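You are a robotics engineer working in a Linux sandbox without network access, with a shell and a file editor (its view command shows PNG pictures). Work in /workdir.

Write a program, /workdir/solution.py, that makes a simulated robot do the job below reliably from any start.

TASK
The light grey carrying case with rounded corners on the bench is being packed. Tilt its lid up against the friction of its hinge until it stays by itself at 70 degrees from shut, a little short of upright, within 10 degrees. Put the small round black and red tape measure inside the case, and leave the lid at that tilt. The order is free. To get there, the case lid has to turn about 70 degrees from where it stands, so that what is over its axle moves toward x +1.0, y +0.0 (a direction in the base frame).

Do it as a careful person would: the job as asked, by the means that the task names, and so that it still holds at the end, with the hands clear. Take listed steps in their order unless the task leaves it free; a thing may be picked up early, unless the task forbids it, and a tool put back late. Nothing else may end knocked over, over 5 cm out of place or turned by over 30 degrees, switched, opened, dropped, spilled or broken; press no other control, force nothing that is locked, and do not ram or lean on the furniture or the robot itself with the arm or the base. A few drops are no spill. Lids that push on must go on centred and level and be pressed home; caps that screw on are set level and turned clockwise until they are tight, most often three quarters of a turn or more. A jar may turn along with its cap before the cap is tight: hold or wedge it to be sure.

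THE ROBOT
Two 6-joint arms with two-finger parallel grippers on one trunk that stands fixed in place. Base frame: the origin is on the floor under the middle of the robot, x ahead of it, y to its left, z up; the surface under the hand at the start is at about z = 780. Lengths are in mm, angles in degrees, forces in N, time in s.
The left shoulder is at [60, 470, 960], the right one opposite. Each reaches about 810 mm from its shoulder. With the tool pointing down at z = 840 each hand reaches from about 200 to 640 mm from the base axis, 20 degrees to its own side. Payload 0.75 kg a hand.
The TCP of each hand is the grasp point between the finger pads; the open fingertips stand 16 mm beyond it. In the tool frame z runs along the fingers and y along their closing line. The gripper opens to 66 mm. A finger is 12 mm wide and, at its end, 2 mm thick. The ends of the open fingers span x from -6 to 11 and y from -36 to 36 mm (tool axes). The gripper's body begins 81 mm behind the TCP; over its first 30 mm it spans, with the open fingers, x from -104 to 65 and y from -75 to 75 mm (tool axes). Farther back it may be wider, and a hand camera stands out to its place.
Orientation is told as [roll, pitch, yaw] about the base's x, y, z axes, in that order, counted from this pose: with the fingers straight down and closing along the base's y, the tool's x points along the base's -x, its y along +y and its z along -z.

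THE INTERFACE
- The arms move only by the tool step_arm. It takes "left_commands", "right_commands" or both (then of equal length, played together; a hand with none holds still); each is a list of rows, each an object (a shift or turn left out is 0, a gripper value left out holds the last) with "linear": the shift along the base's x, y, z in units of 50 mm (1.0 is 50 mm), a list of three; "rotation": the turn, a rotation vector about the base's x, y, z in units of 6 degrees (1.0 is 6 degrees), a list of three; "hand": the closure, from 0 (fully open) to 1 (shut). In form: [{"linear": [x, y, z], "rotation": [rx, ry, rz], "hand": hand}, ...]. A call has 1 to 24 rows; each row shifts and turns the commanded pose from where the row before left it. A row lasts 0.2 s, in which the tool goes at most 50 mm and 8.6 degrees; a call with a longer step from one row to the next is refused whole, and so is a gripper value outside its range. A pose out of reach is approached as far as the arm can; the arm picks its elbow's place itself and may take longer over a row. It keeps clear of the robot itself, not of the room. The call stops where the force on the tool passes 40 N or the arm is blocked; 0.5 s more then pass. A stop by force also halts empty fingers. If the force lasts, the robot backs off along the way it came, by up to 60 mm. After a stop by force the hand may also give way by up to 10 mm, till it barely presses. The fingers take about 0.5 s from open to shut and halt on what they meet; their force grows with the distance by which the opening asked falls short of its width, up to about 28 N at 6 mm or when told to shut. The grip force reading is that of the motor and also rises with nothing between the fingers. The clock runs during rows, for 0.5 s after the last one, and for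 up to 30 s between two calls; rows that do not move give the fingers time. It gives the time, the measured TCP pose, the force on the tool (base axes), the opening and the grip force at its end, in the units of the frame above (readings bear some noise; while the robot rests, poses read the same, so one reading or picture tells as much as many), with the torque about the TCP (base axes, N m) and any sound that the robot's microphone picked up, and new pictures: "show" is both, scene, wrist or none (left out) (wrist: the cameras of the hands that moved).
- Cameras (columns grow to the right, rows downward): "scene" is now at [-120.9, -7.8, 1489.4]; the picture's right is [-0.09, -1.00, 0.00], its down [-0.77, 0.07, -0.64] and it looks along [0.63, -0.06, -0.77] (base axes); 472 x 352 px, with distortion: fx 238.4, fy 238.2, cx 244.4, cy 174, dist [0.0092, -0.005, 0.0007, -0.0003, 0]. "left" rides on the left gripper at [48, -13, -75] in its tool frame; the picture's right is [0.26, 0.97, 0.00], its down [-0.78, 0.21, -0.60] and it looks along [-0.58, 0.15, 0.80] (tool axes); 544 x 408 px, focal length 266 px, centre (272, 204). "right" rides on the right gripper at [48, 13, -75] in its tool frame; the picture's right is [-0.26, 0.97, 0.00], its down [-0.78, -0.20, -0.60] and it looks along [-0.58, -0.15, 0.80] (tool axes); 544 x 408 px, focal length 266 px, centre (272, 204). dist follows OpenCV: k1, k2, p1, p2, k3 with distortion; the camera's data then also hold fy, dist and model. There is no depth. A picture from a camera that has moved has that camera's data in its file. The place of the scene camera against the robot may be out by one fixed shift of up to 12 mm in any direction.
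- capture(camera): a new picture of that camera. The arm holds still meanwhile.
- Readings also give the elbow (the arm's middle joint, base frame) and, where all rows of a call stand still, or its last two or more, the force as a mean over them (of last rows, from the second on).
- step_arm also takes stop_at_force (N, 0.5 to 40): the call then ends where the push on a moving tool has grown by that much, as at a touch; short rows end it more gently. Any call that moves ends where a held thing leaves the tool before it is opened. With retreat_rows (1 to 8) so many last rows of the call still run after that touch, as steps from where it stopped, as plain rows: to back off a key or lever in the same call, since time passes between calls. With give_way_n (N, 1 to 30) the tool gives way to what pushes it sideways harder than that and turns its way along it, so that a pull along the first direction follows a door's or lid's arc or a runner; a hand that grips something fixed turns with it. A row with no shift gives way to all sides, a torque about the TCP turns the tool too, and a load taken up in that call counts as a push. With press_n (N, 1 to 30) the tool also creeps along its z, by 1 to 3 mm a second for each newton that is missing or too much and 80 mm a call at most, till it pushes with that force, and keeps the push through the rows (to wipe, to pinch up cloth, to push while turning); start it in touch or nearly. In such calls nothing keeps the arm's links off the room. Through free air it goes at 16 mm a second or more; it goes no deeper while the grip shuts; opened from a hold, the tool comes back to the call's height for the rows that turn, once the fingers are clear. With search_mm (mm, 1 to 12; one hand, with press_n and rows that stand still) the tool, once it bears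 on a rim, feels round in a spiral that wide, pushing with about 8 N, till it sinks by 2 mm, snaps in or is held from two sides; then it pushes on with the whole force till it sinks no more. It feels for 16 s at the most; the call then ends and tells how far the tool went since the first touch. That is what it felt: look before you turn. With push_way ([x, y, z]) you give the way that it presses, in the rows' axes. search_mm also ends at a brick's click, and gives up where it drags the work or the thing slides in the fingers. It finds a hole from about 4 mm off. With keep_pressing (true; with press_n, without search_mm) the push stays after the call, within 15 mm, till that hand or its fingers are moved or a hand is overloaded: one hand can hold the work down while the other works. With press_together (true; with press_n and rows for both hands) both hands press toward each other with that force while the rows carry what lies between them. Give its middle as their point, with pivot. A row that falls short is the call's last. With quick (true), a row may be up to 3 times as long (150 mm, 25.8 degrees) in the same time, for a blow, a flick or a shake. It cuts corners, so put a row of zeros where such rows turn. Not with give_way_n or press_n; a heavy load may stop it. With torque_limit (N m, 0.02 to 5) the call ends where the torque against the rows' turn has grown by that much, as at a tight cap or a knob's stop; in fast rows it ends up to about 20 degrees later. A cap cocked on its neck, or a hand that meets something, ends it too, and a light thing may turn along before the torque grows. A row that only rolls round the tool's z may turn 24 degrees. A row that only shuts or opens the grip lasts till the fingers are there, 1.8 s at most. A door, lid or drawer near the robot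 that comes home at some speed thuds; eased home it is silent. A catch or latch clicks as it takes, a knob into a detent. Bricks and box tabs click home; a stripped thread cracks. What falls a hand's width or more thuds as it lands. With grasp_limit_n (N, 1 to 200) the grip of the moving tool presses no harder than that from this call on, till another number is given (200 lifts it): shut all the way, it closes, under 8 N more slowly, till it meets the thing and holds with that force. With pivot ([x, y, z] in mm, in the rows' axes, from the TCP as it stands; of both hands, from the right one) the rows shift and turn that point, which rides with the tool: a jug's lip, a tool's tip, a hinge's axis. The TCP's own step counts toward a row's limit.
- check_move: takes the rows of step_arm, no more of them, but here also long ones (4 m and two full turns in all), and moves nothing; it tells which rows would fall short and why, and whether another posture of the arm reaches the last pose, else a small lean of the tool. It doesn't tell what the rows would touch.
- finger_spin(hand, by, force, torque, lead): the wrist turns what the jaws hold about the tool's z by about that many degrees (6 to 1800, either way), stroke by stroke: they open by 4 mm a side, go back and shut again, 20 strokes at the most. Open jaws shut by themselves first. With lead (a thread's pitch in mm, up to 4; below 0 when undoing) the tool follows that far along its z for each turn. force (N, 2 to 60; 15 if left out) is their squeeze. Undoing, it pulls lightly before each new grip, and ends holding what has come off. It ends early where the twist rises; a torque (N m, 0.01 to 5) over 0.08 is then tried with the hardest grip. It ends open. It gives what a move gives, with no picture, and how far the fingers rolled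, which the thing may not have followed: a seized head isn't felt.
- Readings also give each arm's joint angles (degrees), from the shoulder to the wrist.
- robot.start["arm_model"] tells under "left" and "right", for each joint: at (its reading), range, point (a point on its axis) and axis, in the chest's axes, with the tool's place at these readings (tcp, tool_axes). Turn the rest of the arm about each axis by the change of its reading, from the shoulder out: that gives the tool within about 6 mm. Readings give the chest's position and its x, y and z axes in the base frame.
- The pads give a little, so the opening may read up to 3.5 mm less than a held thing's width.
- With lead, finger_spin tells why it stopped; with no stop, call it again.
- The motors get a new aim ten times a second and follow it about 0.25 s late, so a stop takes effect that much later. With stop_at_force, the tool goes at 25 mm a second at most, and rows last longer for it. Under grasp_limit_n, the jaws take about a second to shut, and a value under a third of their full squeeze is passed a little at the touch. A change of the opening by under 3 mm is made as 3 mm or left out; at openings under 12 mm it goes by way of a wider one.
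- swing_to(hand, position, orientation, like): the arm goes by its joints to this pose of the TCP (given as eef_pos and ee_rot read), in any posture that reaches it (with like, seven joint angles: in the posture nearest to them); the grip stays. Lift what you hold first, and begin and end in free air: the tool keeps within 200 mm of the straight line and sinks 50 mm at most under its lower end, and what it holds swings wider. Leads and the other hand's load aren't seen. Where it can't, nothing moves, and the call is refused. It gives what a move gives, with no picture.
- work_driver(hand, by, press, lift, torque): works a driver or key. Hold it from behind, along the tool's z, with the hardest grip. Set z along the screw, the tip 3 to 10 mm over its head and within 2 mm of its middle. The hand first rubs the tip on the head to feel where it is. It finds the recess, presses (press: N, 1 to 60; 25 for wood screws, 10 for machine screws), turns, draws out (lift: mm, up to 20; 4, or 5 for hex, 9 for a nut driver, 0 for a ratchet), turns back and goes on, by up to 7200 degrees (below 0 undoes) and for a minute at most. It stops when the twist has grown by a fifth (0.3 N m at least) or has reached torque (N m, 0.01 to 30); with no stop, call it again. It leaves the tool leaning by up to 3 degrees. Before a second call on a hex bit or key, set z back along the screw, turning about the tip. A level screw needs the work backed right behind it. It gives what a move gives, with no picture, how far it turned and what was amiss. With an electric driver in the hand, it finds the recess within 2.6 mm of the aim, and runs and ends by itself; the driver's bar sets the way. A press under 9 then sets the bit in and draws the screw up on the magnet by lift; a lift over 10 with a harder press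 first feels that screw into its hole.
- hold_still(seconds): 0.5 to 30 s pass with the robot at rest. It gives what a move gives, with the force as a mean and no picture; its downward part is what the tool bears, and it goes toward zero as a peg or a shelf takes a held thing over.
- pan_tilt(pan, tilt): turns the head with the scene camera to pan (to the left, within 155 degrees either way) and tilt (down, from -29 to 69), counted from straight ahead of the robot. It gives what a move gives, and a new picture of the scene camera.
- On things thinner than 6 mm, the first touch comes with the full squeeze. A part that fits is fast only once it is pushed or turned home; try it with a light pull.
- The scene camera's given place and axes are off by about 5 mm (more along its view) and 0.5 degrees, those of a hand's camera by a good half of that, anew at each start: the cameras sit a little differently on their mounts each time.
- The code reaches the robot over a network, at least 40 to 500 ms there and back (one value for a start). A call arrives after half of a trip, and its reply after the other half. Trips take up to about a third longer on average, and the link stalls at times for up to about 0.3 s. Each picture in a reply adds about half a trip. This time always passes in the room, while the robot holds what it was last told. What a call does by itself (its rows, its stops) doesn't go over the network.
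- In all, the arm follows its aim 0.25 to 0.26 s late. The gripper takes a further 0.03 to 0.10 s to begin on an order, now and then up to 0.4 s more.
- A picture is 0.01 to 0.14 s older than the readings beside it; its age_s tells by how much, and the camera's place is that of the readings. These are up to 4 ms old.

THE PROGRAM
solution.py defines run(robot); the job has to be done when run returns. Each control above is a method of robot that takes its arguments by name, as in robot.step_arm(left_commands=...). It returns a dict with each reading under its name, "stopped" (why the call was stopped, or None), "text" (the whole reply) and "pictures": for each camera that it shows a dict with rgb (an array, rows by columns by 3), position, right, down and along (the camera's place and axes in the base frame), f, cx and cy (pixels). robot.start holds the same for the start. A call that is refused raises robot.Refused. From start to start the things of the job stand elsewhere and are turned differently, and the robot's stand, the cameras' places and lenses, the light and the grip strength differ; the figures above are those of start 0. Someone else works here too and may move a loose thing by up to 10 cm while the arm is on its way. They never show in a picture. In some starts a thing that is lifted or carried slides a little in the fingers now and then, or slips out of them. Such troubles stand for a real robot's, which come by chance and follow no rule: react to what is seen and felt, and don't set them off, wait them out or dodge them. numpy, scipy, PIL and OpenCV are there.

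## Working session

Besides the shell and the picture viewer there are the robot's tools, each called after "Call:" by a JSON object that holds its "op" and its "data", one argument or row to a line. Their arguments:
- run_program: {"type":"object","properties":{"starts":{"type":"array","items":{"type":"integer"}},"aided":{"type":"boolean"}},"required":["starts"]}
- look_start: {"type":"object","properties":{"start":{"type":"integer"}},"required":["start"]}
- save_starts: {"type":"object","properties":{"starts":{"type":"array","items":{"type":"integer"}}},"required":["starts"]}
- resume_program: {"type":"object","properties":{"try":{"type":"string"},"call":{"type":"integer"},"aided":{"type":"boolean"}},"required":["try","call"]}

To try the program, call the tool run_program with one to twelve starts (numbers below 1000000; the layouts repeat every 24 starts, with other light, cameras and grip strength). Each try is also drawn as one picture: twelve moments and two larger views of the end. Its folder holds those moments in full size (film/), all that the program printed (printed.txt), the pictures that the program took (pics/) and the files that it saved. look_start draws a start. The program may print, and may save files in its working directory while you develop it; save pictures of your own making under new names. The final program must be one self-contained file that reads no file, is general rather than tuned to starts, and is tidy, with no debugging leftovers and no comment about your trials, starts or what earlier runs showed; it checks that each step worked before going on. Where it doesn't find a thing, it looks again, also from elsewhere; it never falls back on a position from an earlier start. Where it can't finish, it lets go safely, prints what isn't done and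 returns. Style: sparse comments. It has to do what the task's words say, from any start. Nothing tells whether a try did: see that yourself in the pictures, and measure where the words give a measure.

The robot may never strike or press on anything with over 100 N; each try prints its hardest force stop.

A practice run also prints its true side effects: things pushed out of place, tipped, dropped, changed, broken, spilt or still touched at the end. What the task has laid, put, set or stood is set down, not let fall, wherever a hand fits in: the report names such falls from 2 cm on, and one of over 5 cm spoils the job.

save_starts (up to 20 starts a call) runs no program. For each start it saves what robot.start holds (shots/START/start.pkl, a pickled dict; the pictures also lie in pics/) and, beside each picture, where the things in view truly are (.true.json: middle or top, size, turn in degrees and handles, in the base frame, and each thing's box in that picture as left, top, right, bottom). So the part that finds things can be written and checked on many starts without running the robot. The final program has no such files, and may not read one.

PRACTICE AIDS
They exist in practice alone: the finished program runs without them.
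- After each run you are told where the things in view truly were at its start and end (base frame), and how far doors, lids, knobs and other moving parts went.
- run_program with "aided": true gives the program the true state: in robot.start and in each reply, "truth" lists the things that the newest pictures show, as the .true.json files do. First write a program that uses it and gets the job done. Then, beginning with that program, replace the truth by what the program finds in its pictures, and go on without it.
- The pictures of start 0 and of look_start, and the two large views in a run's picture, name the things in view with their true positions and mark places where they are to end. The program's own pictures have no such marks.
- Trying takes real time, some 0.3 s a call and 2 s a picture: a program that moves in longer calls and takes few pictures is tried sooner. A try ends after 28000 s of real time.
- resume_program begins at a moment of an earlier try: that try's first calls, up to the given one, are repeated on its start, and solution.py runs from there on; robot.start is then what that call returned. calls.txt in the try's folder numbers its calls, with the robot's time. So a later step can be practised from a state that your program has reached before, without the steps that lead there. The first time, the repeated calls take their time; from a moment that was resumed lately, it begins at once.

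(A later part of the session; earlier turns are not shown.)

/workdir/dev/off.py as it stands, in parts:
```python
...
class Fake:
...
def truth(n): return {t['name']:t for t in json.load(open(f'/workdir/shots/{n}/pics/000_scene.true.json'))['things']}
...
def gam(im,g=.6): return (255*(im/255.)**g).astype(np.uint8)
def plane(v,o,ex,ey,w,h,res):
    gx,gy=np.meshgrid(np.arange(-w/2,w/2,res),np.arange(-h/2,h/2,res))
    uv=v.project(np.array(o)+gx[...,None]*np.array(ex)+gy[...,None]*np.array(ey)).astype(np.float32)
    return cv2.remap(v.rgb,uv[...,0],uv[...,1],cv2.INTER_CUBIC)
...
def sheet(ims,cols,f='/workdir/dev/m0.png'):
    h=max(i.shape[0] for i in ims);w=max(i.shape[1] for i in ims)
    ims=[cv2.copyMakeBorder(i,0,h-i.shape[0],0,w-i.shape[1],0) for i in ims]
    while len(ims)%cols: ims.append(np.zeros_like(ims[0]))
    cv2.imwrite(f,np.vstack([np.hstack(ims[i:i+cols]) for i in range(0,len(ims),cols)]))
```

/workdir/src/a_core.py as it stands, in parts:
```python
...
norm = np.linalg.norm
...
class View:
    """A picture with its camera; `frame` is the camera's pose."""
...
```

```bash
cd /workdir; cat src/b_case.py src/b_tape.py src/c_arm.py
```

```text
# ---------------------------------------------------------------- the case (its origin is under its middle, x to the hinge)

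CASE_HALF, RIM = np.array([110.3, 159.0]), 88.0
WALL, FLOOR = 8.3, 6.0
HINGE = np.array([112.5, 0, RIM + 0.7])


def rounded(half, radius, z):
    """A rounded rectangle at the height z."""
    t = np.radians(np.add.outer([0, 90, 180, 270], np.linspace(0, 90, 5))).ravel()
    corners = np.repeat([[1, 1], [-1, 1], [-1, -1], [1, -1]], 5, 0) * (np.array(half) - radius)
    return np.c_[corners + radius * np.c_[np.cos(t), np.sin(t)], np.full(20, z)]


def shell(*levels):
    """The case's outline, set in by so much at each height."""
    return np.concatenate([rounded(CASE_HALF - inset, 32.5 - 0.6 * inset, z) for inset, z in levels])


def on_front(y, z, half, radius, *xs):
    return np.concatenate([rounded(half, radius, x)[:, [2, 0, 1]] + [0, y, z] for x in xs])


BODY, BODY_BAND = shell((4.8, 75.3), (14.6, 3.2)), shell((0, 75.3), (0, RIM))
LID, LID_BAND = shell((6, 98.4), (10.3, 120), (20.5, 123.9)), shell((0, RIM), (0, 98.4))
LIP = on_front(0, 94.7, (30.4, 2), 1.9, -110.3, -116.2)
LATCH = on_front(105.9, 67, (23.6, 18.5), 4.4, -103.7, -124.4)
BADGE = on_front(-30.2, 26.8, (25, 11.5), 0.1, -102.1)
STICKER = rounded((8.7, 14.3), 0.1, 123.9) + [-20.2, -30.5, 0]


def lid_frame(angle):
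    return pose(HINGE) @ pose(turn=(0, angle, 0)) @ pose(-HINGE)


def case_edges(eye, angle=0.0):
    """The edges seen from `eye` with the lid at this angle."""
    ahead = unit([0, 0, RIM] - eye)
    across = unit(np.cross(ahead, [0.01, 0, 1]))
    parts = []

    def flat(X):
        return (X - eye) @ np.c_[across, np.cross(ahead, across)] / np.maximum((X - eye) @ ahead, 5)[:, None]

    def hull(X):
        return X[cv2.convexHull(flat(X).astype(np.float32), returnPoints=False)[:, 0]]

    def add(corners, kind, hidden_by, up=None):
        """A closed line; with `up`, a line round the case of which only the near side shows."""
        sides = np.roll(corners, -1, 0) - corners
        ends = np.cumsum(norm(sides, axis=1))
        along = np.arange(0.01, ends[-1], 1.0)
        k = np.searchsorted(ends, along)
        tangents = unit(sides[k])
        points = corners[k] + sides[k] - (ends[k] - along)[:, None] * tangents
        swept = np.cumsum(norm(np.cross(tangents, unit(points - eye)), axis=1) / norm(points - eye, axis=1))
        k = np.searchsorted(swept, np.arange(0, swept[-1], min(0.016, swept[-1] / 20)))
        points, tangents = points[k], tangents[k]
        if up is None:
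            outward, keep = unit(np.cross(tangents, points - eye)), np.ones(len(k), bool)
            outward *= np.sign((outward * (points - corners.mean(0))).sum(1, keepdims=True))
        else:
            outward = np.tile(up, (len(k), 1))
            keep = (np.cross(tangents, up) * unit(eye - points)).sum(1) > 0.25
        for cover in hidden_by:
            rim = flat(hull(cover))
            inward = unit(np.roll(rim, -1, 0) - rim)[:, ::-1] * [-1, 1]
            keep &= (((flat(points)[:, None] - rim) * inward).sum(-1) < -0.0002).any(1)
        parts.append((points[keep], tangents[keep], outward[keep], kind))

    turn, up = lid_frame(angle), np.array([0, 0, 1.0])
    lid, lid_band = apply(turn, LID), apply(turn, LID_BAND)
    add(hull(LATCH), BRIGHTER, [] if eye[0] < -130 else [BODY_BAND, BODY])
    add(hull(BODY), ANY, [BODY_BAND, LATCH])
    add(hull(lid), ANY, [lid_band, BODY_BAND])
    add(hull(BODY_BAND), ANY, [BODY, LATCH] + ([lid, lid_band] if angle == 0 else []))
    add(hull(lid_band), ANY, [BODY_BAND, lid, LATCH])
    add(shell((0, 75.3)), BRIGHTER, [LATCH], up)
    if eye[0] < -150:
        add(hull(BADGE), BRIGHTER, [BODY_BAND])
    if angle == 0:
        add(shell((0, RIM)), LINE, [LATCH, LIP], up)
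        add(shell((0, 98.4)), BRIGHTER, [LATCH, LIP], up)
        add(hull(LIP), ANY, [LATCH] if eye[0] < -130 else [LID_BAND])
        if eye[2] > 170:
            add(hull(STICKER), DARKER, [])
    else:
        over = [lid_band] if apply(inv(turn), eye)[2] > RIM else []
        add(shell((WALL, RIM)), BRIGHTER, over)
        add(shell((0, RIM)), ANY, over, up)
        if over:
            add(apply(turn, shell((0, 98.4))), ANY, [], turn[:3, 2])
            add(apply(turn, shell((0, RIM))), BRIGHTER, [], turn[:3, 2])
        else:
            add(apply(turn, shell((WALL, RIM))), ANY, [])
            add(apply(turn, shell((0, RIM))), ANY, [])
    return Edges(parts)


def refine_case(view, guess, angle=0.0, spread=10.0, tilt=2.0):
    for within in (spread, 12) if spread > 12 else (spread,):
        guess, fit = refine(view, lambda eye: case_edges(eye, angle), guess, np.array([-80.0, 0, RIM]), within,
                            [30, 30, 12, tilt, tilt, 5])
    return guess, fit


def find_case(view, angle=0.0):
    """The case's pose anywhere on the bench ahead, and the fit."""
    places = grid_of(np.arange(380, 720, 7.0), np.arange(-380, 260, 7.0), [BENCH])
    middle = places.mean(0)
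    guesses, scores = [], []
    for yaw in range(-30, 31, 6):
        T = pose(middle, (0, 0, yaw))
        score = edge_scores(view, case_edges(apply(inv(T), view.eye), angle), T, places - middle, 1.8)
        for k in best_apart(places, score, 30, 3):
            guesses.append(pose(places[k], (0, 0, yaw)))
            scores.append(score[k])
    best = best_apart(np.array([T[:3, 3] for T in guesses]), scores, 10, 3)
    return max((refine_case(view, guesses[k], angle, 12, 0.7) for k in best), key=lambda found: found[1].matched.sum())


def lid_angle(view, case):
    """The lid's angle at which the edges match the picture best."""
    eye, angles = apply(inv(case), view.eye), np.r_[0, np.arange(10.0, 106)]
    return angles[np.argmax([edge_scores(view, case_edges(eye, a), case, np.zeros((1, 3)), 1.0)[0] for a in angles])]


def outside_by(X):
    """How far these points lie outside the case's outline, seen from above."""
    over = np.abs(X[..., :2]) - CASE_HALF + 32.5
    return norm(np.maximum(over, 0), axis=-1) + np.minimum(over.max(-1), 0) - 32.5


def contents(views):
    """Places on the floor where something stands. views: (view, the case's pose in it) each."""
    cells = grid_of(np.arange(-90, 91, 3.0), np.arange(-138, 139, 3.0), [0.0])
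    cells = cells[outside_by(cells) < -22]
    column = cells[:, None] + np.array([[0, 0, FLOOR + z] for z in (3, 10, 17)])
    free, doubted = np.zeros((2, len(cells)), bool)
    for view, case in views:
        eye = apply(inv(case), view.eye)
        size = int(45 * view.f[0] / norm(eye)) | 1
        grey = view.log.mean(-1)
        dark = cv2.morphologyEx(grey, cv2.MORPH_BLACKHAT, cv2.getStructuringElement(cv2.MORPH_ELLIPSE, (size, size))) > 0.4
        dark = cv2.morphologyEx(dark.astype(np.uint8), cv2.MORPH_CLOSE, np.ones((size // 4 | 1,) * 2, np.uint8))
        uv = view.project(apply(case, column))
        at_rim = column + (eye - column) * ((RIM - column[..., 2:]) / (eye[2] - column[..., 2:]))
        seen = view.sees(uv) & (outside_by(at_rim) < -WALL - 2)
        px = np.where(seen[..., None], uv, 0).astype(int)
        hit = dark[px[..., 1], px[..., 0]] > 0
        free |= (seen & ~hit).any(1)
        doubted |= (seen & hit).any(1)
    return cells[doubted & ~free], cells[~doubted & ~free]


# ---------------------------------------------------------------- the tape measure

TAPE_HALF, TAPE_WALL, TAPE_TOP, TAPE_RED = 34.5, 25.6, 30.8, 14.8
CLIP, CLIP_TURN = np.array([20.0, 7.0, 32.4]), 20.0


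def tape_ring(half, z, n=64):
    """Points, tangents and outward normals of the rounded square outline."""
    def at(t):
        c, s = np.cos(t), np.sin(t)
        r = half * (np.abs(c) ** 2.57 + np.abs(s) ** 2.57) ** (-1 / 2.57)
        return np.stack([r * c, r * s, np.full(n, z)], -1)
    t = np.linspace(0, 2 * np.pi, n, endpoint=False)
    tangent = unit(at(t + 0.01) - at(t - 0.01))
    return at(t), tangent, np.cross(tangent, [0, 0, 1])


def tape_edges(eye):
    """Edges seen from `eye` (the tape measure's frame): outline, chamfer's inner edge and the clip."""
    wall, tangent, out = tape_ring(TAPE_HALF, TAPE_WALL)
    top = tape_ring(TAPE_HALF - 4.5, TAPE_TOP)[0]
    sight = unit(eye - wall)
    chamfer = (sight * unit(5 * out + [0, 0, 4.3])).sum(-1)
    side = (sight * out).sum(-1)
    groups = [(wall, (chamfer > 0.1) & (side < -0.02), BRIGHTER), (top, chamfer < 0, BRIGHTER),
              (wall, side > 0.25, ANY), (top, chamfer > 0.25, ANY)]
    parts = [(ring[m], tangent[m], out[m], kind) for ring, m, kind in groups]
    turn = pose(turn=(0, 0, CLIP_TURN))
    for s in (-1, 1):
        for a, b, n, outward in (((-0.85, s, 1), (0.85, s, 1), 12, (0, s, 0)), ((s, -0.6, 1), (s, 0.6, 1), 5, (s, 0, 0))):
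            parts.append(segment(apply(turn, CLIP * a), apply(turn, CLIP * b), n, apply(turn, outward), DARKER))
    return Edges(parts)


def refine_tape(view, guess, spread=10.0, tilt=2.0):
    return refine(view, tape_edges, guess, np.array([0, 0, TAPE_TOP]), spread, [30, 30, 12, tilt, tilt, 20])


def redness(view, tape):
    """Share of the near wall's lower half that is redder than the top."""
    wall, _, out = tape_ring(TAPE_HALF, 0.5 * TAPE_RED)
    near = (unit(apply(inv(tape), view.eye) - wall) * out).sum(1) > 0.15
    low, top = (view.project(apply(tape, X)) for X in (wall[near], tape_ring(26, TAPE_TOP)[0]))
    red = view.sample(low[view.sees(low)]) @ [1, -0.5, -0.5] - np.median(view.sample(top) @ [1, -0.5, -0.5])
    return (red > 0.2).sum() / max(len(red), 6)


def find_tape(view, middle, radius):
    """The tape measure's pose within `radius` of a point of the surface under it, or None."""
    side = np.arange(-radius - 45, radius + 46, 3.0)
    cells = (grid_of(side, side, [0]) + middle).reshape(len(side), len(side), 3)
    uv = view.project(cells + [0, 0, TAPE_TOP - 2])
    green = np.where(view.sees(uv), view.sample(uv)[..., 1], np.nan)
    score = np.zeros_like(green)
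    for angle in np.radians(np.arange(0, 360, 15)):
        inner, outer = (np.roll(green, np.rint([r * np.cos(angle), r * np.sin(angle)]).astype(int), (0, 1)) for r in (9, 14))
        score += np.nan_to_num(np.clip(outer - inner, -0.3, 0.35)) / 24
    cells, score = cells[15:-15, 15:-15].reshape(-1, 3), score[15:-15, 15:-15].ravel()
    nudges = grid_of(np.arange(-8, 9, 2.0), np.arange(-8, 9, 2.0), [0])
    found = []
    for k in best_apart(cells, np.where(score > 0.08, score, -np.inf), 30, 6):
        turns = [pose(cells[k], (0, 0, yaw)) for yaw in range(0, 180, 6)]
        scores = np.array([edge_scores(view, tape_edges(apply(inv(T), view.eye)), T, nudges, 1.5) for T in turns])
        turn, nudge = np.unravel_index(scores.argmax(), scores.shape)
        tape, fit = refine_tape(view, shifted(turns[turn], nudges[nudge]), 5)
        if fit.seen.mean() > 0.6 and fit.share() > 0.5 and redness(view, tape) > 0.3:
            found.append((fit.share() + redness(view, tape), tape))
    return max(found, key=lambda f: f[0])[1] if found else None


# ---------------------------------------------------------------- the arms

JOINTS = [0, 1, 3, 4, 5, 6]
PLAY = np.array([0.18, 1.0, 0.4, 0.15, 0.25, 0.15])  # how far friction lets each joint trail its command, degrees


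class Arm:
    """One arm: its kinematics, its commanded pose and its camera."""

    def __init__(self, robot, side):
        self.robot, self.side, self.reply = robot, side, robot.start
        model = robot.start["arm_model"][side]
        chest = pose(robot.start["chest position"])
        chest[:3, :3] = np.array(robot.start["chest axes"]).T
        self.axes = unit(np.array(model["axis"])[JOINTS]) @ chest[:3, :3].T
        self.pivots = apply(chest, np.array(model["point"])[JOINTS])
        self.zero = np.array(model["at"])[JOINTS]
        self.limits = np.array(model["range"])[JOINTS]
        self.home = pose(model["tcp"])
        self.home[:3, :3] = Rotation.from_matrix(np.array(model["tool_axes"]).T).as_matrix()
        self.home = chest @ self.home
        self.command = self.pose
        self.closure = 1 - self.width / (2 * JAW)
        self.slack = np.c_[np.zeros(6), PLAY]
        self.doubt = np.array([np.diag([0.5, 0.15]) ** 2] * 6)
        self.mount = inv(self.pose) @ View(robot.start["pictures"][side]).frame

    @property
    def pose(self):
        return tool_pose(self.reply[self.side + "_eef_pos"], self.reply[self.side + "_ee_rot"])

    @property
    def joints(self):
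        return np.array(self.reply[self.side + "_joint angles"])[JOINTS]

    @property
    def width(self):
        return self.reply[self.side + "_width"]

    def chain(self, q):
        """The tool's pose and every joint's axis and pivot at the angles q."""
        T, axes, pivots = np.eye(4), [], []
        for axis, pivot, angle in zip(self.axes, self.pivots, q - self.zero):
            axes.append(T[:3, :3] @ axis)
            pivots.append(apply(T, pivot))
            turn = pose(turn=axis * angle)
            turn[:3, 3] = pivot - turn[:3, :3] @ pivot
            T = T @ turn
        return T @ self.home, np.array(axes), np.array(pivots)

    def solve(self, goal, q=None):
        """Joint angles near q for this pose, and how far (mm) they fall short of it."""
        q = self.joints if q is None else np.array(q, float)
        for _ in range(40):
            T, axes, pivots = self.chain(q)
            error = np.r_[goal[:3, 3] - T[:3, 3], 3 * turn_between(T, goal)]
            if norm(error) < 0.02:
                break
            J = np.r_[np.radians(np.cross(axes, T[:3, 3] - pivots)).T, 3 * axes.T]
            step = np.linalg.solve(J.T @ J + 0.003 * np.eye(6), J.T @ error)
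            q = np.clip(q + step * min(1, 20 / np.abs(step).max()), *self.limits.T)
        return q, norm(error)

    def play(self, rows, **options):
        """Plays rows; False if the arm was stopped or fell short."""
        for first in range(0, len(rows), 24):
            batch = rows[first:first + 24]
            self.reply = self.robot.step_arm(**{self.side + "_commands": batch}, **options)
            if self.reply["stopped"] or "out of reach" in self.reply["text"]:
                self.command = self.pose
                return False
            for row in batch:
                at = self.command[:3, 3] + 50 * np.array(row["linear"])
                self.command = pose(turn=6 * np.array(row["rotation"])) @ self.command
                self.command[:3, 3] = at
        return True

    def row(self, shift=(0, 0, 0), turn=(0, 0, 0)):
        return {"linear": [float(v) / 50 for v in shift], "rotation": [float(v) / 6 for v in turn],
                "hand": float(np.clip(self.closure, 0, 1))}

    def follow(self, poses, speed=30.0, rest=0, **options):
        """Commands straight moves through the poses; speed in mm a row."""
        rows, last = [], self.command
        for goal in poses:
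            shift, turn = goal[:3, 3] - last[:3, 3], turn_between(last, goal)
            n = int(np.ceil(max(norm(shift) / speed, norm(turn) / min(7.0, speed), 1)))
            rows += [self.row(shift / n, turn / n)] * n
            last = goal
        return self.play(rows + [self.row()] * rest, **options)

    def aim(self, q, last):
        """The command that brings the joints from `last` to q against their friction."""
        sag, play = self.slack.T
        return self.chain(q - sag + play * np.clip((q - last) / 0.1, -1, 1))[0]

    def learn(self, before, way):
        """Updates each joint's sag and play from how far it trails after a free move."""
        q = self.solve(self.pose)[0]
        trail = q - self.solve(self.command)[0]
        for j in range(6):
            self.doubt[j] += np.diag([0.003 + 0.0005 * norm(q - before) ** 2, 0.0003])
            if abs(way[j]) > 0.1 and (q[j] - before[j]) * np.sign(way[j]) > 0.1:
                h = np.array([1, -np.sign(way[j])])
                gain = self.doubt[j] @ h / (h @ self.doubt[j] @ h + 0.01)
                self.slack[j] += gain * np.clip(trail[j] - h @ self.slack[j], -1.5, 1.5)
                self.doubt[j] -= np.outer(gain, h @ self.doubt[j])

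    def go(self, goal, speed=30.0, within=None, tries=4, free=True):
        """Moves straight to the goal, then corrects till the reading is `within` so many mm of it."""
        for _ in range(tries if within else 1):
            start, before = self.pose, self.solve(self.pose)[0]
            n = int(np.ceil(max(norm(goal[:3, 3] - start[:3, 3]) / speed, norm(turn_between(start, goal)) / 6, 1)))
            q, commands = before, []
            for k in range(1, n + 1):
                last, q = q, self.solve(blend(start, goal, k / n), q)[0]
                commands.append(self.aim(q, last))
            if not self.follow(commands, max(1.5 * speed, 12.0) if speed < 30 else 45.0, rest=1):
                return False
            if free:
                self.learn(before, q - last)
            if within and norm(self.pose[:3, 3] - goal[:3, 3]) < within:
                break
        return True

    def grip(self, closure, rows=2, **options):
        self.closure = closure
        return self.play([self.row()] * rows, **options)

    def look(self):
        view = View(self.robot.capture(camera=self.side)["pictures"][self.side], self.pose @ self.mount)
        view.blind = finger_mask(view, self.pose, self.width)
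        return view
```

```bash
cd /workdir; cat dev/logwrap.py dev/off.py dev/e5.py dev/e7.py dev/t18.py dev/t19.py dev/t17.py
```

```text
# ---- development only
import pickle
np.set_printoptions(precision=2,suppress=True,linewidth=200)
LOG=[];TRUTH={}
class Logged:
    def __init__(s,r):
        s.r=r;s.start=r.start;s.Refused=r.Refused;LOG.append(('start',r.start));s.upd(r.start)
    def upd(s,r):
        for t in r.get('truth') or []: TRUTH[t['name']]=t
    def __getattr__(s,n):
        def f(**k):
            L=getattr(s.r,n)(**k);LOG.append(((n,k),L));s.upd(L)
            for side in('left','right'):
                if side+'_commands' in k or k.get('hand')==side:
                    print('  #%d'%(len(LOG)-1),n,'t',L.get('time'),side,L.get(side+'_eef_pos'),L.get(side+'_ee_rot'),'F',L.get(side+'_contact_force'),'w',L.get(side+'_width'),L.get(side+'_grip_force'),'q',[L[side+'_joint angles'][i] for i in JOINTS],L['stopped'] or '',[l for l in L['text'].split('\n') if not l.startswith(('left_','right_','time','chest','head','left joints','right joints'))] or '')
            if n in('capture','pan_tilt'): print('  #%d'%(len(LOG)-1),n,k)
            return L
        return f
_run=run
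def run(robot):
    try: _run(Logged(robot))
    finally: pickle.dump(LOG,open('log.pkl','wb'))
import pickle,glob,json
exec(''.join(open(f).read()+'\n' for f in sorted(glob.glob('/workdir/src/[a-y]_*.py'))))
np.set_printoptions(precision=1,suppress=True,linewidth=200)
class Fake:
    def __init__(s,n): s.start=pickle.load(open(f'/workdir/shots/{n}/start.pkl','rb'))
def truth(n): return {t['name']:t for t in json.load(open(f'/workdir/shots/{n}/pics/000_scene.true.json'))['things']}
def views(run):
    """(side, View, tool pose, truth, reply) for each picture of a logged run."""
    L=pickle.load(open(f'/workdir/runs/{run}/log.pkl','rb'));st=L[0][1];out=[];last=st;mount={};T={}
    for s in('left','right'):
        m=inv(tool_pose(st[s+'_eef_pos'],st[s+'_ee_rot']))@View(st['pictures'][s]).frame
        c=calibrate_camera(st['pictures'][s],m);mount[s]=m if c is None else c
    for k,(tag,r) in enumerate(L):
        if 'left_eef_pos' in r: last=r
        for t in r.get('truth') or []: T={**T,t['name']:t}
        for c,p in (r.get('pictures') or {}).items():
            if c=='scene': out.append((c,View(p),None,T,k));continue
            P=tool_pose(last[c+'_eef_pos'],last[c+'_ee_rot']);v=View(p,P@mount[c]);v.blind=finger_mask(v,P,last[c+'_width'])
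            out.append((c,v,P,T,k))
    return out
def gam(im,g=.6): return (255*(im/255.)**g).astype(np.uint8)
def plane(v,o,ex,ey,w,h,res):
    gx,gy=np.meshgrid(np.arange(-w/2,w/2,res),np.arange(-h/2,h/2,res))
    uv=v.project(np.array(o)+gx[...,None]*np.array(ex)+gy[...,None]*np.array(ey)).astype(np.float32)
    return cv2.remap(v.rgb,uv[...,0],uv[...,1],cv2.INTER_CUBIC)
def show(v,uv=None,ok=None,s=2,g=.7,flip=True):
    im=cv2.resize(gam(v.rgb[...,::-1],g),None,fx=s,fy=s,interpolation=cv2.INTER_CUBIC)
    if uv is not None:
        for i,p in enumerate(uv):
            if np.abs(p).max()<2000: cv2.circle(im,tuple(int(16*((x+.5)*s-.5)) for x in p),int(16*.6*s),(0,255,0) if ok is None or ok[i] else (0,0,255),-1,cv2.LINE_AA,4)
    return im[::-1,::-1].copy() if flip else im
def sheet(ims,cols,f='/workdir/dev/m0.png'):
    h=max(i.shape[0] for i in ims);w=max(i.shape[1] for i in ims)
    ims=[cv2.copyMakeBorder(i,0,h-i.shape[0],0,w-i.shape[1],0) for i in ims]
    while len(ims)%cols: ims.append(np.zeros_like(ims[0]))
    cv2.imwrite(f,np.vstack([np.hstack(ims[i:i+cols]) for i in range(0,len(ims),cols)]))
def run(robot):
    a=Arm(robot,'left')
    a.mount=calibrate_camera(robot.start['pictures']['left'],a.mount)
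    t=TRUTH['tape measure'];tape=pose(t['centre'][:2]+[780],(0,0,wrap(t['yaw'],180)))
    def grasp(h,e): return tape@tool_pose((-e,0,h),(0,0,0))@pose(-TIP)
    def see(keep=True):
        nonlocal tape
        v=a.look();T,fit=refine_tape(v,tape)
        if fit.share()>.5 and keep: tape=T
        L=inv(T)@a.pose;t=TRUTH['tape measure']
        print('tape',T[:3,3],round(fit.share(),2),'tip in tape',apply(L,TIP),'turn',turn_between(tool_pose((0,0,0),(0,0,0)),L),t['centre'],t['yaw'],t['tilt'])
    a.go(grasp(110,20));see()
    for h in (70,42):
        g=grasp(h,34);print('goal',h,g[:3,3]);a.go(g,speed=8,within=1.0);see()
        print(a.slack.T)
    g=grasp(7,34);print('goal',g[:3,3]);a.go(g,speed=6,within=1.5);see()
    for k in range(9):
        g=g@pose((-4,0,0));print('goal',g[:3,3]);a.go(g,speed=4);see()
    a.grip(1,4);see()
    a.go(shifted(a.pose,(0,0,25)),speed=10);tape=shifted(tape,(0,0,25));see()
    a.go(shifted(a.pose,(0,0,-25)),speed=10);tape=shifted(tape,(0,0,-25));a.grip(0,4);see()
    print(a.slack.T)
HOOK=np.array([-1.4,0,16])
def tr():
    l=TRUTH['case lid'];c=TRUTH.get('grey carrying case',{});print('   TRUE lid',l['now'],l['pivot'],c.get('yaw'),c.get('tilt'))
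def run(robot):
    a=Arm(robot,'right');l=Arm(robot,'left')
    a.mount=calibrate_camera(robot.start['pictures']['right'],a.mount)
    l.mount=calibrate_camera(robot.start['pictures']['left'],l.mount)
    case,fit=find_case(View(robot.start['pictures']['scene']));print(case[:3,3],fit.share())
    def at(th,r,h,p,yaw=12):
        level=pose(apply(case,[-110,0,RIM]),(0,0,yaw_of(case)))@pose((110,0,-RIM))
        return level@tool_pose(apply(lid_frame(th),HINGE+[-r,0,h]),(0,p,yaw))@pose(-HOOK)
    def see(spread):
        nonlocal case
        case,fit=refine_case(a.look(),case,0,spread);print('case',case[:3,3],turn_between(np.eye(4),case),round(fit.share(),2),'tip',apply(inv(case)@a.pose,HOOK))
    a.go(at(0,310,70,-40));see(30)
    a.go(at(0,275,-6,-60));see(12)
    a.go(at(0,240,-6,-60),speed=15,within=1.5);see(6)
    a.go(at(0,232,-6,-60),speed=6,within=1.5);see(4)
    a.grip(.92,3)
    for th,r,h,p in ((0,220,-6,-60),(3,217,-6,-62),(7,214,-6,-70),(12,210,-6,-78),(20,205,-6,-78),(30,200,-6,-75),(45,200,-6,-70),(58,200,-6,-66),(66,200,-6,-64),(73,200,-6,-62)):
        g=at(th,r,h,p);a.go(g,speed=4 if th<15 else 10,free=False);a.look();print(th,'miss',a.pose[:3,3]-g[:3,3]);tr()
    robot.capture(camera='scene')
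    a.go(at(58,225,-20,-62),speed=10);a.grip(0);a.look();tr()
    a.go(tool_pose((330,-150,1080),(0,-30,15)));a.look();tr()
    a.go(tool_pose((300,-400,1150),(0,0,15)))
    robot.capture(camera='scene');tr()
    for g in (tool_pose((330,200,1050),(0,0,-45)),tool_pose((380,100,1000),(0,-10,-50)),tool_pose((440,10,960),(0,-15,-50)),tool_pose((450,-10,900),(0,-15,-50))):
        l.go(g);l.look()
    robot.capture(camera='scene');tr()
    l.go(tool_pose((380,100,1000),(0,-10,-50)))
exec(open('/workdir/dev/off.py').read())
a=Arm(Fake(0),'left');T,ax,pv=a.chain(a.joints);print(pv,apply(inv(T),pv[4]),norm(pv[2]-pv[1]),norm(pv[4]-pv[2]))
for e in (2,10,20,30,40,50): print(e,norm(np.diff(a.chain(np.array([0,0,e,0,0,0.]))[2][[1,4]],axis=0)))
def line(a,b,n): return np.linspace(a,b,n)
F=np.concatenate([line((-1.5,36,16),(-26,65,-53),6),line((8,36,16),(24,66,-58),6),[(-26,75,-81),(26,75,-81),(26,30,-81),(65,30,-81),(-104,25,-81),(-65,25,-81),(-104,25,-150)]])
HAND=np.concatenate([F,F*[1,-1,1]])
def box(side,up): return np.hypot(np.maximum(side,0),np.maximum(up,0))+np.minimum(np.maximum(side,up),0)
def room(X,angle):
    out=outside_by(X);inset=np.interp(X[...,2],[FLOOR,RIM],[20,WALL+1])
    L=apply(inv(lid_frame(angle)),X)
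    return np.minimum(box(np.maximum(out,-inset-out),X[...,2]-RIM),box(outside_by(L),np.abs(L[...,2]-106)-18))
mot=np.array([[31,60],[0,-10],[-31,-80.]])
def things(X): return box(norm(X[...,None,:2]-mot,axis=-1).min(-1)-15,X[...,2]-40)

held=inv(tool_pose((-13,0,14),(0,0,0))@pose(-TIP));ring=apply(held,np.concatenate([tape_ring(33,0,16)[0],tape_ring(34.5,26,16)[0]]))
for c in ((503,-82),(503,-32),(553,-32)):
  res=[]
  P=grid_of(np.arange(-60,61,3.),np.arange(0,111,3.),[FLOOR])
  for yaw in range(-120,40,10):
    for p,r in grid_of((0,-4,-8,-12,-16,-20),(-6,-3,0,3,6)):
        G=pose(turn=(0,0,yaw))@tool_pose((0,0,0),(r,p,0));R=apply(G,ring);G=shifted(G,-np.r_[R.mean(0)[:2],R[:,2].min()]);R=apply(G,ring)
        X=P[:,None]+R*[1,1,.5];ct=np.minimum(room(X,70),things(X)).min(1);Q=P[ct>0];ct=ct[ct>0]
        H=np.concatenate([apply(G,HAND),apply(G,HAND)+apply(pose(turn=(0,0,yaw)),[-8,0,-2])]);X=Q[:,None]+H
        ch=np.minimum(room(X,70),things(X)).min(1)
        d=norm(Q+apply(G,apply(inv(T),pv[4]))+[*c,780]-pv[1],axis=1);s=np.where(d<595,np.minimum(ct,ch),-99);k=s.argmax();res.append((round(s[k],1),yaw,p,r,*Q[k,:2],round(ct[k],1),round(ch[k],1),round(d[k])))
  print(c);[print('  ',np.array(r)) for r in sorted(res,reverse=True)[:8]]
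exec(open('/workdir/dev/off.py').read())
import time
for n in range(40):
    v=View(Fake(n).start['pictures']['scene']);t=time.time();T=find_tape(v,np.array([550,0,BENCH]),450);tr=truth(n)['tape measure']
    if T is None:
        T=pose(tr['centre'][:2]+[780],(0,0,tr['yaw']));T,fit=refine_tape(v,T,15);print(n,'NONE',fit.share(),redness(v,T));continue
    fit=refine_tape(v,T,3)[1]
    print(n,T[:3,3]-[*tr['centre'][:2],780],'yaw %.0f share %.2f red %.2f t %.1f'%(wrap(yaw_of(T)-tr['yaw'],180),fit.share(),redness(v,T),time.time()-t))
for run in('008_start0','009_start0','007_start0'):
  for c,v,P,tr,k in views(run):
    if c=='left' and k<45:
        T=find_tape(v,np.array([360,150,BENCH]),130)
        print(run,k,None if T is None else (T[:3,3],round(wrap(yaw_of(T)+155,180)),round(refine_tape(v,T,3)[1].share(),2),round(redness(v,T),2)))
exec(open('/workdir/dev/off.py').read())
V=views('009_start0');W=[];ims=[]
for c,v,P,tr,k in V:
    if c=='scene' and k:
        T,fit=find_case(v,70);print(k,T[:3,3],fit.share(),lid_angle(v,T));T,fit=find_case(v,60);print(k,T[:3,3],fit.share(),lid_angle(v,T));T,fit=find_case(v,0);print(k,T[:3,3],fit.share(),lid_angle(v,T))
    if k in(42,44,46):
        T,fit=refine_case(v,pose((496,-88,780),(0,0,-1)),68.7,25);W.append((v,T));print(k,T[:3,3],fit.share(),lid_angle(v,T))
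        im=gam(plane(v,apply(T,[0,0,FLOOR]),-T[:3,1],-T[:3,0],340,240,.5)[...,::-1]).copy()
        px=lambda X:np.c_[(170-X[:,1])*2,(120-X[:,0])*2].astype(np.int32)
        cv2.polylines(im,[px(shell((20,0)))],True,(0,255,255))
        occ,unk=contents(W[-1:])
        for p in px(occ): cv2.circle(im,tuple(p),1,(0,0,255),-1)
        for p in px(unk): cv2.circle(im,tuple(p),1,(255,0,0),-1)
        ims.append(im)
im=np.full_like(im,128);occ,unk=contents(W)
for p in px(occ): cv2.circle(im,tuple(p),1,(0,0,255),-1)
for p in px(unk): cv2.circle(im,tuple(p),1,(255,0,0),-1)
for p in px(np.array([[526,-28],[495,-98],[464,-168]])-[495,-88]): cv2.circle(im,tuple(p),30,(0,255,0),1)
sheet(ims+[im],2)
```

```bash
cd /workdir; python3 - <<'E'
exec(open('/workdir/dev/off.py').read())
t=truth(0)
for k,v in t.items(): print(k,{a:b for a,b in v.items() if a not in('name',)})
for n in range(24):
    t=truth(n);tp=t['tape measure'];c=t.get('grey carrying case')
    print(n,tp['centre'],round(tp['yaw']),c['centre'],c['yaw'],[(k[:8],v.get('centre',[0,0])[:2]) for k,v in t.items() if 'centre' in v and k!='tape measure' and norm(np.array(v['centre'][:2])-tp['centre'][:2])<130])
E
cat runs/007_start0/printed.txt | cut -c1-260 | head -80
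```

```text
case lid {'centre': [492.0, -90.0, 894.0], 'handles': [[380.0, -90.0, 875.0]], 'moves': 'turns', 'axis': [0.0, 1.0, 0.0], 'pivot': [604.0, -90.0, 868.0], 'now': -0.0, 'shut_open': [0.0, 105.0], 'box': [206, 122, 298, 173]}
tape measure {'centre': [337.0, 144.0, 795.0], 'size': [68.0, 66.0, 31.0], 'yaw': -155.0, 'tilt': 0, 'foot_top_z': [780.0, 811.0], 'box': [176, 189, 199, 211]}
regulator lead {'centre': [370.0, 407.0, 782.0], 'corners': [[429.0, 383.0, 784.0], [429.0, 383.0, 784.0], [355.0, 459.0, 782.0], [341.0, 416.0, 782.0]], 'top_z': 784.0, 'box': [96, 186, 124, 208]}
receiver module {'centre': [371.0, 368.0, 784.0], 'size': [39.0, 16.0, 9.0], 'yaw': 120.0, 'tilt': 0, 'foot_top_z': [780.0, 789.0], 'box': [118, 194, 130, 203]}
antistatic bag {'centre': [460.0, 497.0, 788.0], 'size': [148.0, 146.0, 11.0], 'yaw': 180.0, 'tilt': 3, 'foot_top_z': [778.0, 799.0], 'box': [73, 167, 113, 197]}
grey carrying case {'centre': [483.0, -90.0, 824.0], 'size': [231.0, 309.0, 88.0], 'yaw': 0.0, 'tilt': 0, 'foot_top_z': [780.0, 868.0], 'box': [208, 164, 297, 185]}
voltage regulator {'centre': [447.0, 376.0, 784.0], 'size': [36.0, 14.0, 8.0], 'yaw': 160.0, 'tilt': 0, 'foot_top_z': [780.0, 788.0], 'box': [122, 177, 130, 187]}
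receiver lead {'centre': [365.0, 302.0, 782.0], 'corners': [[356.0, 246.0, 782.0], [393.0, 341.0, 783.0], [381.0, 350.0, 784.0], [343.0, 278.0, 782.0]], 'top_z': 784.0, 'box': [129, 193, 160, 205]}
0 [337.0, 144.0, 795.0] -155 [483.0, -90.0, 824.0] 0.0 []
  #1 step_arm t 4.1 left [316.6, 137.7, 898.2] [1.4, -0.3, 24.8] F [-9.2, 11.8, 0.8] w 65.9 0.1 q [52.6, 18.7, 96.3, -0.6, 66.3, 77.6]  
  #2 capture {'camera': 'left'}
tape [340.51 151.37 780.8 ] 0.91 tip in tape [-29.39   0.66 101.78] turn [ 0.2   0.41 -1.01] [337.0, 144.0, 795.0] -155.0 0
goal 70 [312.67 135.93 866.39]
  #3 step_arm t 6.9 left [314.4, 141.8, 865.2] [2.0, -1.1, 25.4] F [1.2, -1.2, 6.2] w 65.9 0.1 q [52.9, 21.1, 99.7, -1.7, 61.0, 79.2]  
  #4 step_arm t 8.5 left [313.4, 138.0, 865.6] [1.5, -1.3, 26.0] F [-5.1, 6.9, -0.1] w 65.9 0.1 q [53.4, 21.2, 99.5, -1.8, 60.6, 80.2]  
  #5 step_arm t 9.7 left [315.2, 135.1, 867.9] [1.0, -1.4, 25.7] F [-2.3, 0.3, -2.6] w 65.9 0.0 q [53.4, 21.2, 99.0, -1.7, 60.6, 79.9]  
  #6 step_arm t 10.9 left [314.3, 136.8, 866.5] [1.2, -1.3, 25.3] F [6.4, -10.6, 0.7] w 65.9 0.1 q [53.4, 21.1, 99.3, -1.7, 60.6, 79.5]  
  #7 capture {'camera': 'left'}
tape [339.94 150.04 780.67] 0.95 tip in tape [-30.57   1.19  70.29] turn [-0.14 -0.31 -0.39] [337.0, 144.0, 795.0] -155.0 0
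[[0.48 0.68 0.35 0.   0.37 0.89]
 [0.18 1.   0.4  0.15 0.25 0.25]]
goal 42 [311.96 135.07 838.12]
  #8 step_arm t 13.5 left [313.0, 136.1, 838.4] [1.2, -1.6, 25.4] F [2.4, -1.7, 6.3] w 65.9 0.0 q [53.7, 24.0, 101.0, -2.1, 56.0, 80.2]  
  #9 step_arm t 14.8 left [313.3, 135.4, 837.1] [1.5, -1.5, 25.4] F [-9.2, 11.8, 1.2] w 65.9 0.0 q [53.7, 24.3, 100.7, -2.1, 56.2, 80.2]  
  #10 step_arm t 16.2 left [312.6, 136.6, 837.1] [1.8, -1.5, 25.4] F [7.4, -11.5, -5.1] w 65.9 0.0 q [53.7, 24.3, 100.7, -2.1, 56.5, 80.2]  
  #11 step_arm t 17.4 left [313.3, 136.4, 837.4] [1.6, -1.5, 25.4] F [6.8, -9.4, -3.9] w 65.9 0.1 q [53.7, 24.3, 100.7, -2.1, 56.3, 80.2]  
  #12 capture {'camera': 'left'}
tape [339.26 149.11 781.12] 0.97 tip in tape [-31.17   1.01  40.67] turn [ 0.41 -0.64 -0.12] [337.0, 144.0, 795.0] -155.0 0
[[0.48 0.64 0.47 0.   0.15 1.06]
 [0.18 1.   0.35 0.15 0.27 0.24]]
goal [311.45 135.3  803.65]
  #13 step_arm t 20.4 left [313.5, 136.7, 804.1] [1.5, -1.5, 24.9] F [1.3, -2.3, 6.4] w 65.9 0.0 q [53.6, 28.0, 102.2, -2.2, 51.0, 79.8]  
  #14 step_arm t 21.7 left [313.0, 136.5, 802.4] [1.1, -1.4, 25.0] F [8.3, -10.4, -2.1] w 65.9 0.1 q [53.6, 28.0, 102.5, -2.1, 50.3, 79.9]  
  #15 step_arm t 22.9 left [311.8, 136.8, 802.9] [1.5, -1.2, 25.4] F [-2.3, 3.5, -6.9] w 65.9 0.0 q [53.6, 28.0, 102.4, -1.9, 50.8, 80.1]  
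  #16 step_arm t 24.2 left [311.6, 135.2, 803.0] [1.1, -0.9, 25.6] F [3.1, -5.4, -4.0] w 65.9 0.1 q [53.6, 28.0, 102.4, -1.3, 50.5, 80.0]  
  #17 capture {'camera': 'left'}
tape [338.81 148.19 780.88] 1.0 tip in tape [-33.11   0.35   6.55] turn [-0.16 -0.05  0.25] [337.0, 144.0, 795.0] -155.0 0
goal [315.06 137.03 803.71]
  #18 step_arm t 26.0 left [314.8, 136.6, 803.6] [0.8, -0.7, 25.4] F [-1.3, 0.7, -0.7] w 65.9 0.1 q [53.0, 27.9, 102.4, -1.1, 50.4, 79.1]  
  #19 capture {'camera': 'left'}
tape [338.75 147.87 781.23] 0.99 tip in tape [-29.48   0.42   6.73] turn [-0.46  0.08  0.07] [337.0, 144.0, 795.0] -155.0 0
goal [318.67 138.75 803.77]
  #20 step_arm t 28.1 left [316.9, 138.6, 803.5] [1.2, -0.9, 25.2] F [-9.4, 11.8, 1.7] w 65.9 0.0 q [52.8, 28.0, 102.2, -1.4, 50.8, 78.9]  
  #21 capture {'camera': 'left'}
tape [338.79 148.01 780.98] 0.97 tip in tape [-26.76   1.4    6.84] turn [-0.05 -0.06 -0.22] [337.0, 144.0, 795.0] -155.0 0
goal [322.28 140.47 803.83]
  #22 step_arm t 30.1 left [321.2, 139.3, 804.6] [1.2, -1.0, 25.5] F [-10.1, 11.6, 2.1] w 65.9 0.1 q [52.3, 28.2, 101.6, -1.5, 51.2, 78.6]  
  #23 capture {'camera': 'left'}
tape [338.76 147.96 781.06] 0.98 tip in tape [-22.48   0.21   7.84] turn [-0.11 -0.12  0.13] [337.0, 144.0, 795.0] -155.0 0
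goal [325.89 142.2  803.89]
  #24 step_arm t 32.2 left [326.4, 142.1, 804.6] [1.1, -1.0, 25.5] F [-8.0, 8.5, 2.4] w 65.9 0.0 q [51.5, 28.3, 101.4, -1.5, 51.2, 77.9]  
  #25 capture {'camera': 'left'}
tape [338.54 147.77 780.8 ] 0.97 tip in tape [-16.31   0.59   7.97] turn [-0.23 -0.21  0.03] [337.0, 144.0, 795.0] -155.0 0
goal [329.5  143.92 803.95]
  #26 step_arm t 34.0 left [329.5, 142.9, 805.4] [1.2, -0.6, 25.2] F [-10.7, 11.6, 2.7] w 65.9 0.0 q [50.9, 28.5, 101.0, -1.1, 51.6, 76.7]  
  #27 capture {'camera': 'left'}
tape [339.06 148.05 781.13] 0.98 tip in tape [-13.85   0.23   8.44] turn [-0.21  0.21 -1.14] [338.0, 144.0, 795.0] -154.0 0
goal [333.11 145.65 804.01]
  #28 step_arm t 36.1 left [331.3, 143.9, 804.7] [0.9, -0.6, 25.6] F [-0.3, -5.2, 6.6] w 65.9 0.3 q [50.6, 28.5, 101.0, -1.0, 51.2, 76.7]  
  #29 capture {'camera': 'left'}
tape [340.46 148.88 780.98] 0.98 tip in tape [-13.43   0.28   7.88] turn [-0.37  0.22 -1.65] [339.0, 145.0, 795.0] -154.0 0
goal [336.71 147.37 804.07]
  #30 step_arm t 38.1 left [336.4, 147.6, 804.3] [1.1, -0.8, 25.5] F [-12.4, 9.4, 4.3] w 65.9 0.1 q [49.9, 28.7, 100.9, -1.2, 51.3, 76.1]  
  #31 capture {'camera': 'left'}
tape [345.39 152.57 781.  ] 0.96 tip in tape [-13.23   0.27   7.44] turn [-0.29 -0.03 -1.73] [344.0, 149.0, 795.0] -154.0 0
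goal [340.32 149.1  804.13]
  #32 step_arm t 40.3 left [340.3, 148.7, 804.0] [1.1, -0.7, 25.3] F [-11.2, 9.2, 3.2] w 65.9 0.0 q [49.4, 28.9, 100.4, -1.2, 51.5, 75.4]  
  #33 capture {'camera': 'left'}
tape [349.14 153.58 780.96] 1.0 tip in tape [-13.1    0.31   7.15] turn [-0.28 -0.06 -2.05] [348.0, 150.0, 795.0] -153.0 0
goal [343.93 150.82 804.19]
  #34 step_arm t 42.3 left [345.3, 152.4, 803.8] [1.2, -0.9, 25.9] F [-8.4, 7.0, 2.9] w 65.9 0.0 q [48.6, 29.0, 100.2, -1.5, 51.7, 75.4]  
  #35 capture {'camera': 'left'}
tape [354.17 157.46 780.64] 1.0 tip in tape [-13.14   0.38   7.28] turn [-0.22 -0.16 -2.33] [353.0, 154.0, 795.0] -153.0 0
  #36 step_arm t 44.7 left [345.9, 152.5, 804.0] [1.2, -1.0, 25.8] F [-4.1, 3.9, 2.7] w 65.5 25.7 q [48.6, 29.0, 100.2, -1.6, 51.6, 75.4]  
  #37 capture {'camera': 'left'}
tape [354.79 157.46 780.84] 0.99 tip in tape [-13.08   0.41   7.29] turn [-0.17 -0.19 -2.16] [353.0, 154.0, 796.0] -153.0 0
  #38 step_arm t 47.2 left [345.9, 153.9, 824.5] [1.9, -0.9, 25.9] F [-0.9, 0.5, -11.4] w 65.5 26.5 q [48.5, 27.0, 99.1, -1.6, 55.6, 75.3]  
  #39 capture {'camera': 'left'}
tape [354.57 159.13 801.38] 0.92 tip in tape [-13.04   0.38   7.24] turn [-0.24 -0.23 -2.18] [353.0, 155.0, 816.0] -153.0 1
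  #40 step_arm t 49.8 left [344.9, 154.7, 804.0] [1.9, -0.8, 26.0] F [1.1, -2.4, 16.6] w 65.1 26.7 q [48.5, 29.2, 100.0, -1.6, 52.5, 75.5]  
  #41 step_arm t 52.3 left [344.9, 154.5, 803.8] [1.8, -0.8, 26.0] F [4.4, -5.7, 1.6] w 65.9 0.1 q [48.5, 29.1, 100.0, -1.6, 52.4, 75.5]  
  #42 capture {'camera': 'left'}
tape [353.75 159.66 780.79] 1.0 tip in tape [-13.19   0.5    7.17] turn [ 0.43 -0.   -2.52] [352.0, 156.0, 795.0] -152.0 0
[[ 0.58  0.54  0.48 -0.8   0.63  0.77]
 [ 0.21  1.45  0.33  0.1   0.25  0.18]]Traceback (most recent call last):
  File "<stdin>", line 6, in <module>
TypeError: 'NoneType' object is not subscriptable
```

View /workdir/runs/009_start0/film.png

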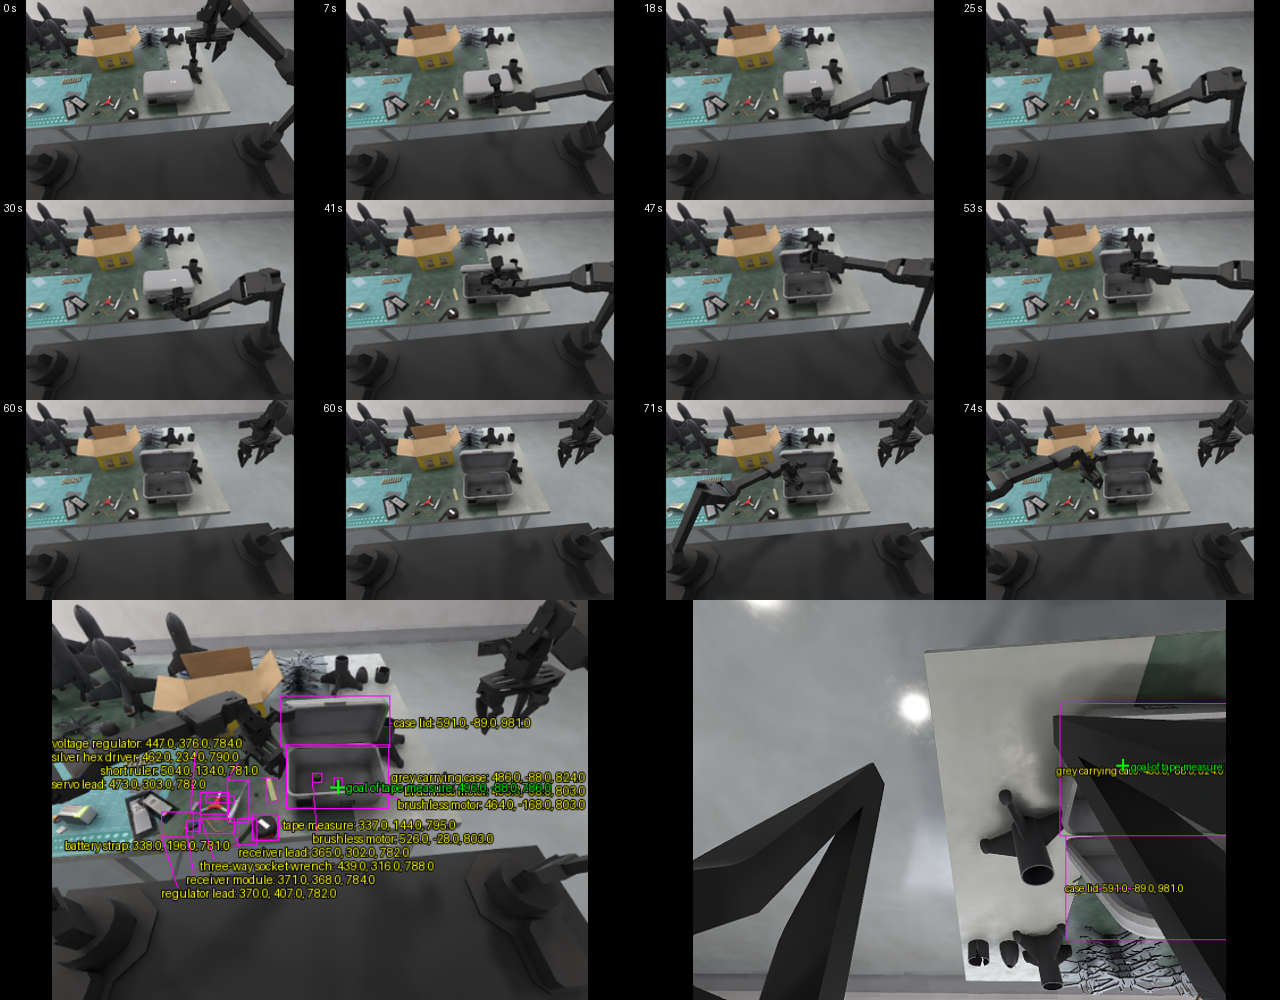

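```bash
cd /workdir; python3 - <<'E'
exec(open('/workdir/dev/off.py').read())
for n in range(24):
    t=truth(n);tp=t['tape measure'];c=t['case lid'];s=Fake(n).start
    print(n,tp['centre'][:2],round(tp['yaw']),c['pivot'][:2],s['left_eef_pos'],s['right_eef_pos'],s.get('head pan, tilt'),[(k[:10],v.get('centre',[0,0])[:2]) for k,v in t.items() if 'centre' in v and k!='tape measure' and norm(np.array(v['centre'][:2])-tp['centre'][:2])<110])
ims=[]
for n in range(0,24):
    v=View(Fake(n).start['pictures']['scene'])
    ims.append(gam(plane(v,[480,100,800],[0,-1,0],[-1,0,0],640,420,2)[...,::-1],.8))
sheet(ims,4)
E
```

```text
0 [337.0, 144.0] -155 [604.0, -90.0] [301.0, 470.3, 1183.8] [294.3, -198.0, 1187.8] [-5.2, 50.5] []
1 [392.0, 182.0] 168 [654.0, -40.0] [301.1, 469.6, 1185.2] [256.9, -135.4, 1187.7] [-2.9, 47.8] []
2 [394.0, 144.0] 116 [604.0, -90.0] [300.6, 469.8, 1188.6] [295.8, -195.9, 1188.5] [-4.8, 42.2] []
3 [345.0, 135.0] -148 [604.0, -90.0] [300.7, 469.5, 1185.7] [259.5, -130.1, 1188.1] [-18.4, 51.4] []
4 [359.0, 186.0] 129 [604.0, -40.0] [263.1, 124.1, 1188.0] [266.2, -116.8, 1187.8] [-13.7, 39.8] [('battery st', [338.0, 246.0])]
5 [382.0, 128.0] 111 [604.0, -90.0] [300.7, 469.7, 1183.9] [296.9, -193.4, 1188.2] [-6.1, 43.8] []
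6 [421.0, 126.0] -76 [604.0, -90.0] [300.8, 469.7, 1185.4] [265.8, -117.2, 1187.4] [-15.5, 51.1] []
7 [398.0, 186.0] -126 [604.0, -40.0] [300.7, 469.9, 1186.2] [258.7, -131.2, 1188.0] [-12.4, 46.3] []
8 [375.0, 141.0] 115 [604.0, -90.0] [300.8, 470.1, 1185.2] [293.8, -198.4, 1188.0] [3.8, 50.7] []
9 [366.0, 154.0] 175 [604.0, -90.0] [300.4, 469.6, 1183.5] [251.4, -144.7, 1188.3] [-7.0, 48.2] []
10 [365.0, 139.0] 13 [604.0, -90.0] [300.9, 469.7, 1185.1] [295.9, -195.3, 1187.7] [5.7, 37.7] []
11 [436.0, 166.0] -92 [654.0, -40.0] [265.1, 118.8, 1188.1] [300.3, -470.3, 1158.3] [-13.1, 47.5] [('battery st', [388.0, 246.0])]
12 [367.0, 156.0] 2 [604.0, -90.0] [300.3, 470.1, 1186.3] [301.5, -186.6, 1188.0] [3.1, 35.9] []
13 [389.0, 169.0] -12 [604.0, -40.0] [300.9, 469.8, 1183.0] [268.1, -111.6, 1186.3] [12.1, 46.4] []
14 [354.0, 175.0] -63 [604.0, -40.0] [300.5, 470.6, 1185.9] [258.4, -132.2, 1187.6] [4.8, 43.0] []
15 [386.0, 143.0] 28 [604.0, -90.0] [300.8, 470.1, 1185.4] [260.4, -127.9, 1188.1] [-17.6, 37.6] []
16 [357.0, 126.0] 158 [604.0, -90.0] [300.8, 470.2, 1184.1] [252.3, -142.9, 1187.7] [0.7, 43.6] []
17 [364.0, 172.0] 154 [604.0, -40.0] [300.6, 470.4, 1158.4] [300.5, -470.4, 1158.1] [-8.0, 47.4] [('battery st', [338.0, 246.0])]
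18 [420.0, 126.0] -85 [604.0, -90.0] [300.5, 469.8, 1184.5] [294.2, -196.8, 1188.3] [1.8, 46.8] []
19 [343.0, 191.0] -44 [604.0, -40.0] [261.9, 124.9, 1186.9] [258.4, -132.1, 1187.5] [-2.2, 52.6] [('battery st', [338.0, 246.0])]
20 [343.0, 195.0] 17 [604.0, -40.0] [300.3, 469.7, 1185.7] [258.1, -133.7, 1187.7] [5.2, 42.4] []
21 [412.0, 174.0] 40 [604.0, -40.0] [258.7, 131.9, 1187.6] [259.1, -131.3, 1187.5] [-15.5, 50.7] [('battery st', [338.0, 246.0])]
22 [342.0, 137.0] 35 [604.0, -90.0] [300.6, 469.6, 1182.9] [257.2, -134.4, 1187.6] [-5.7, 52.7] []
23 [356.0, 176.0] -73 [604.0, -40.0] [300.5, 469.5, 1184.5] [263.7, -121.1, 1187.8] [13.6, 41.8] []
```

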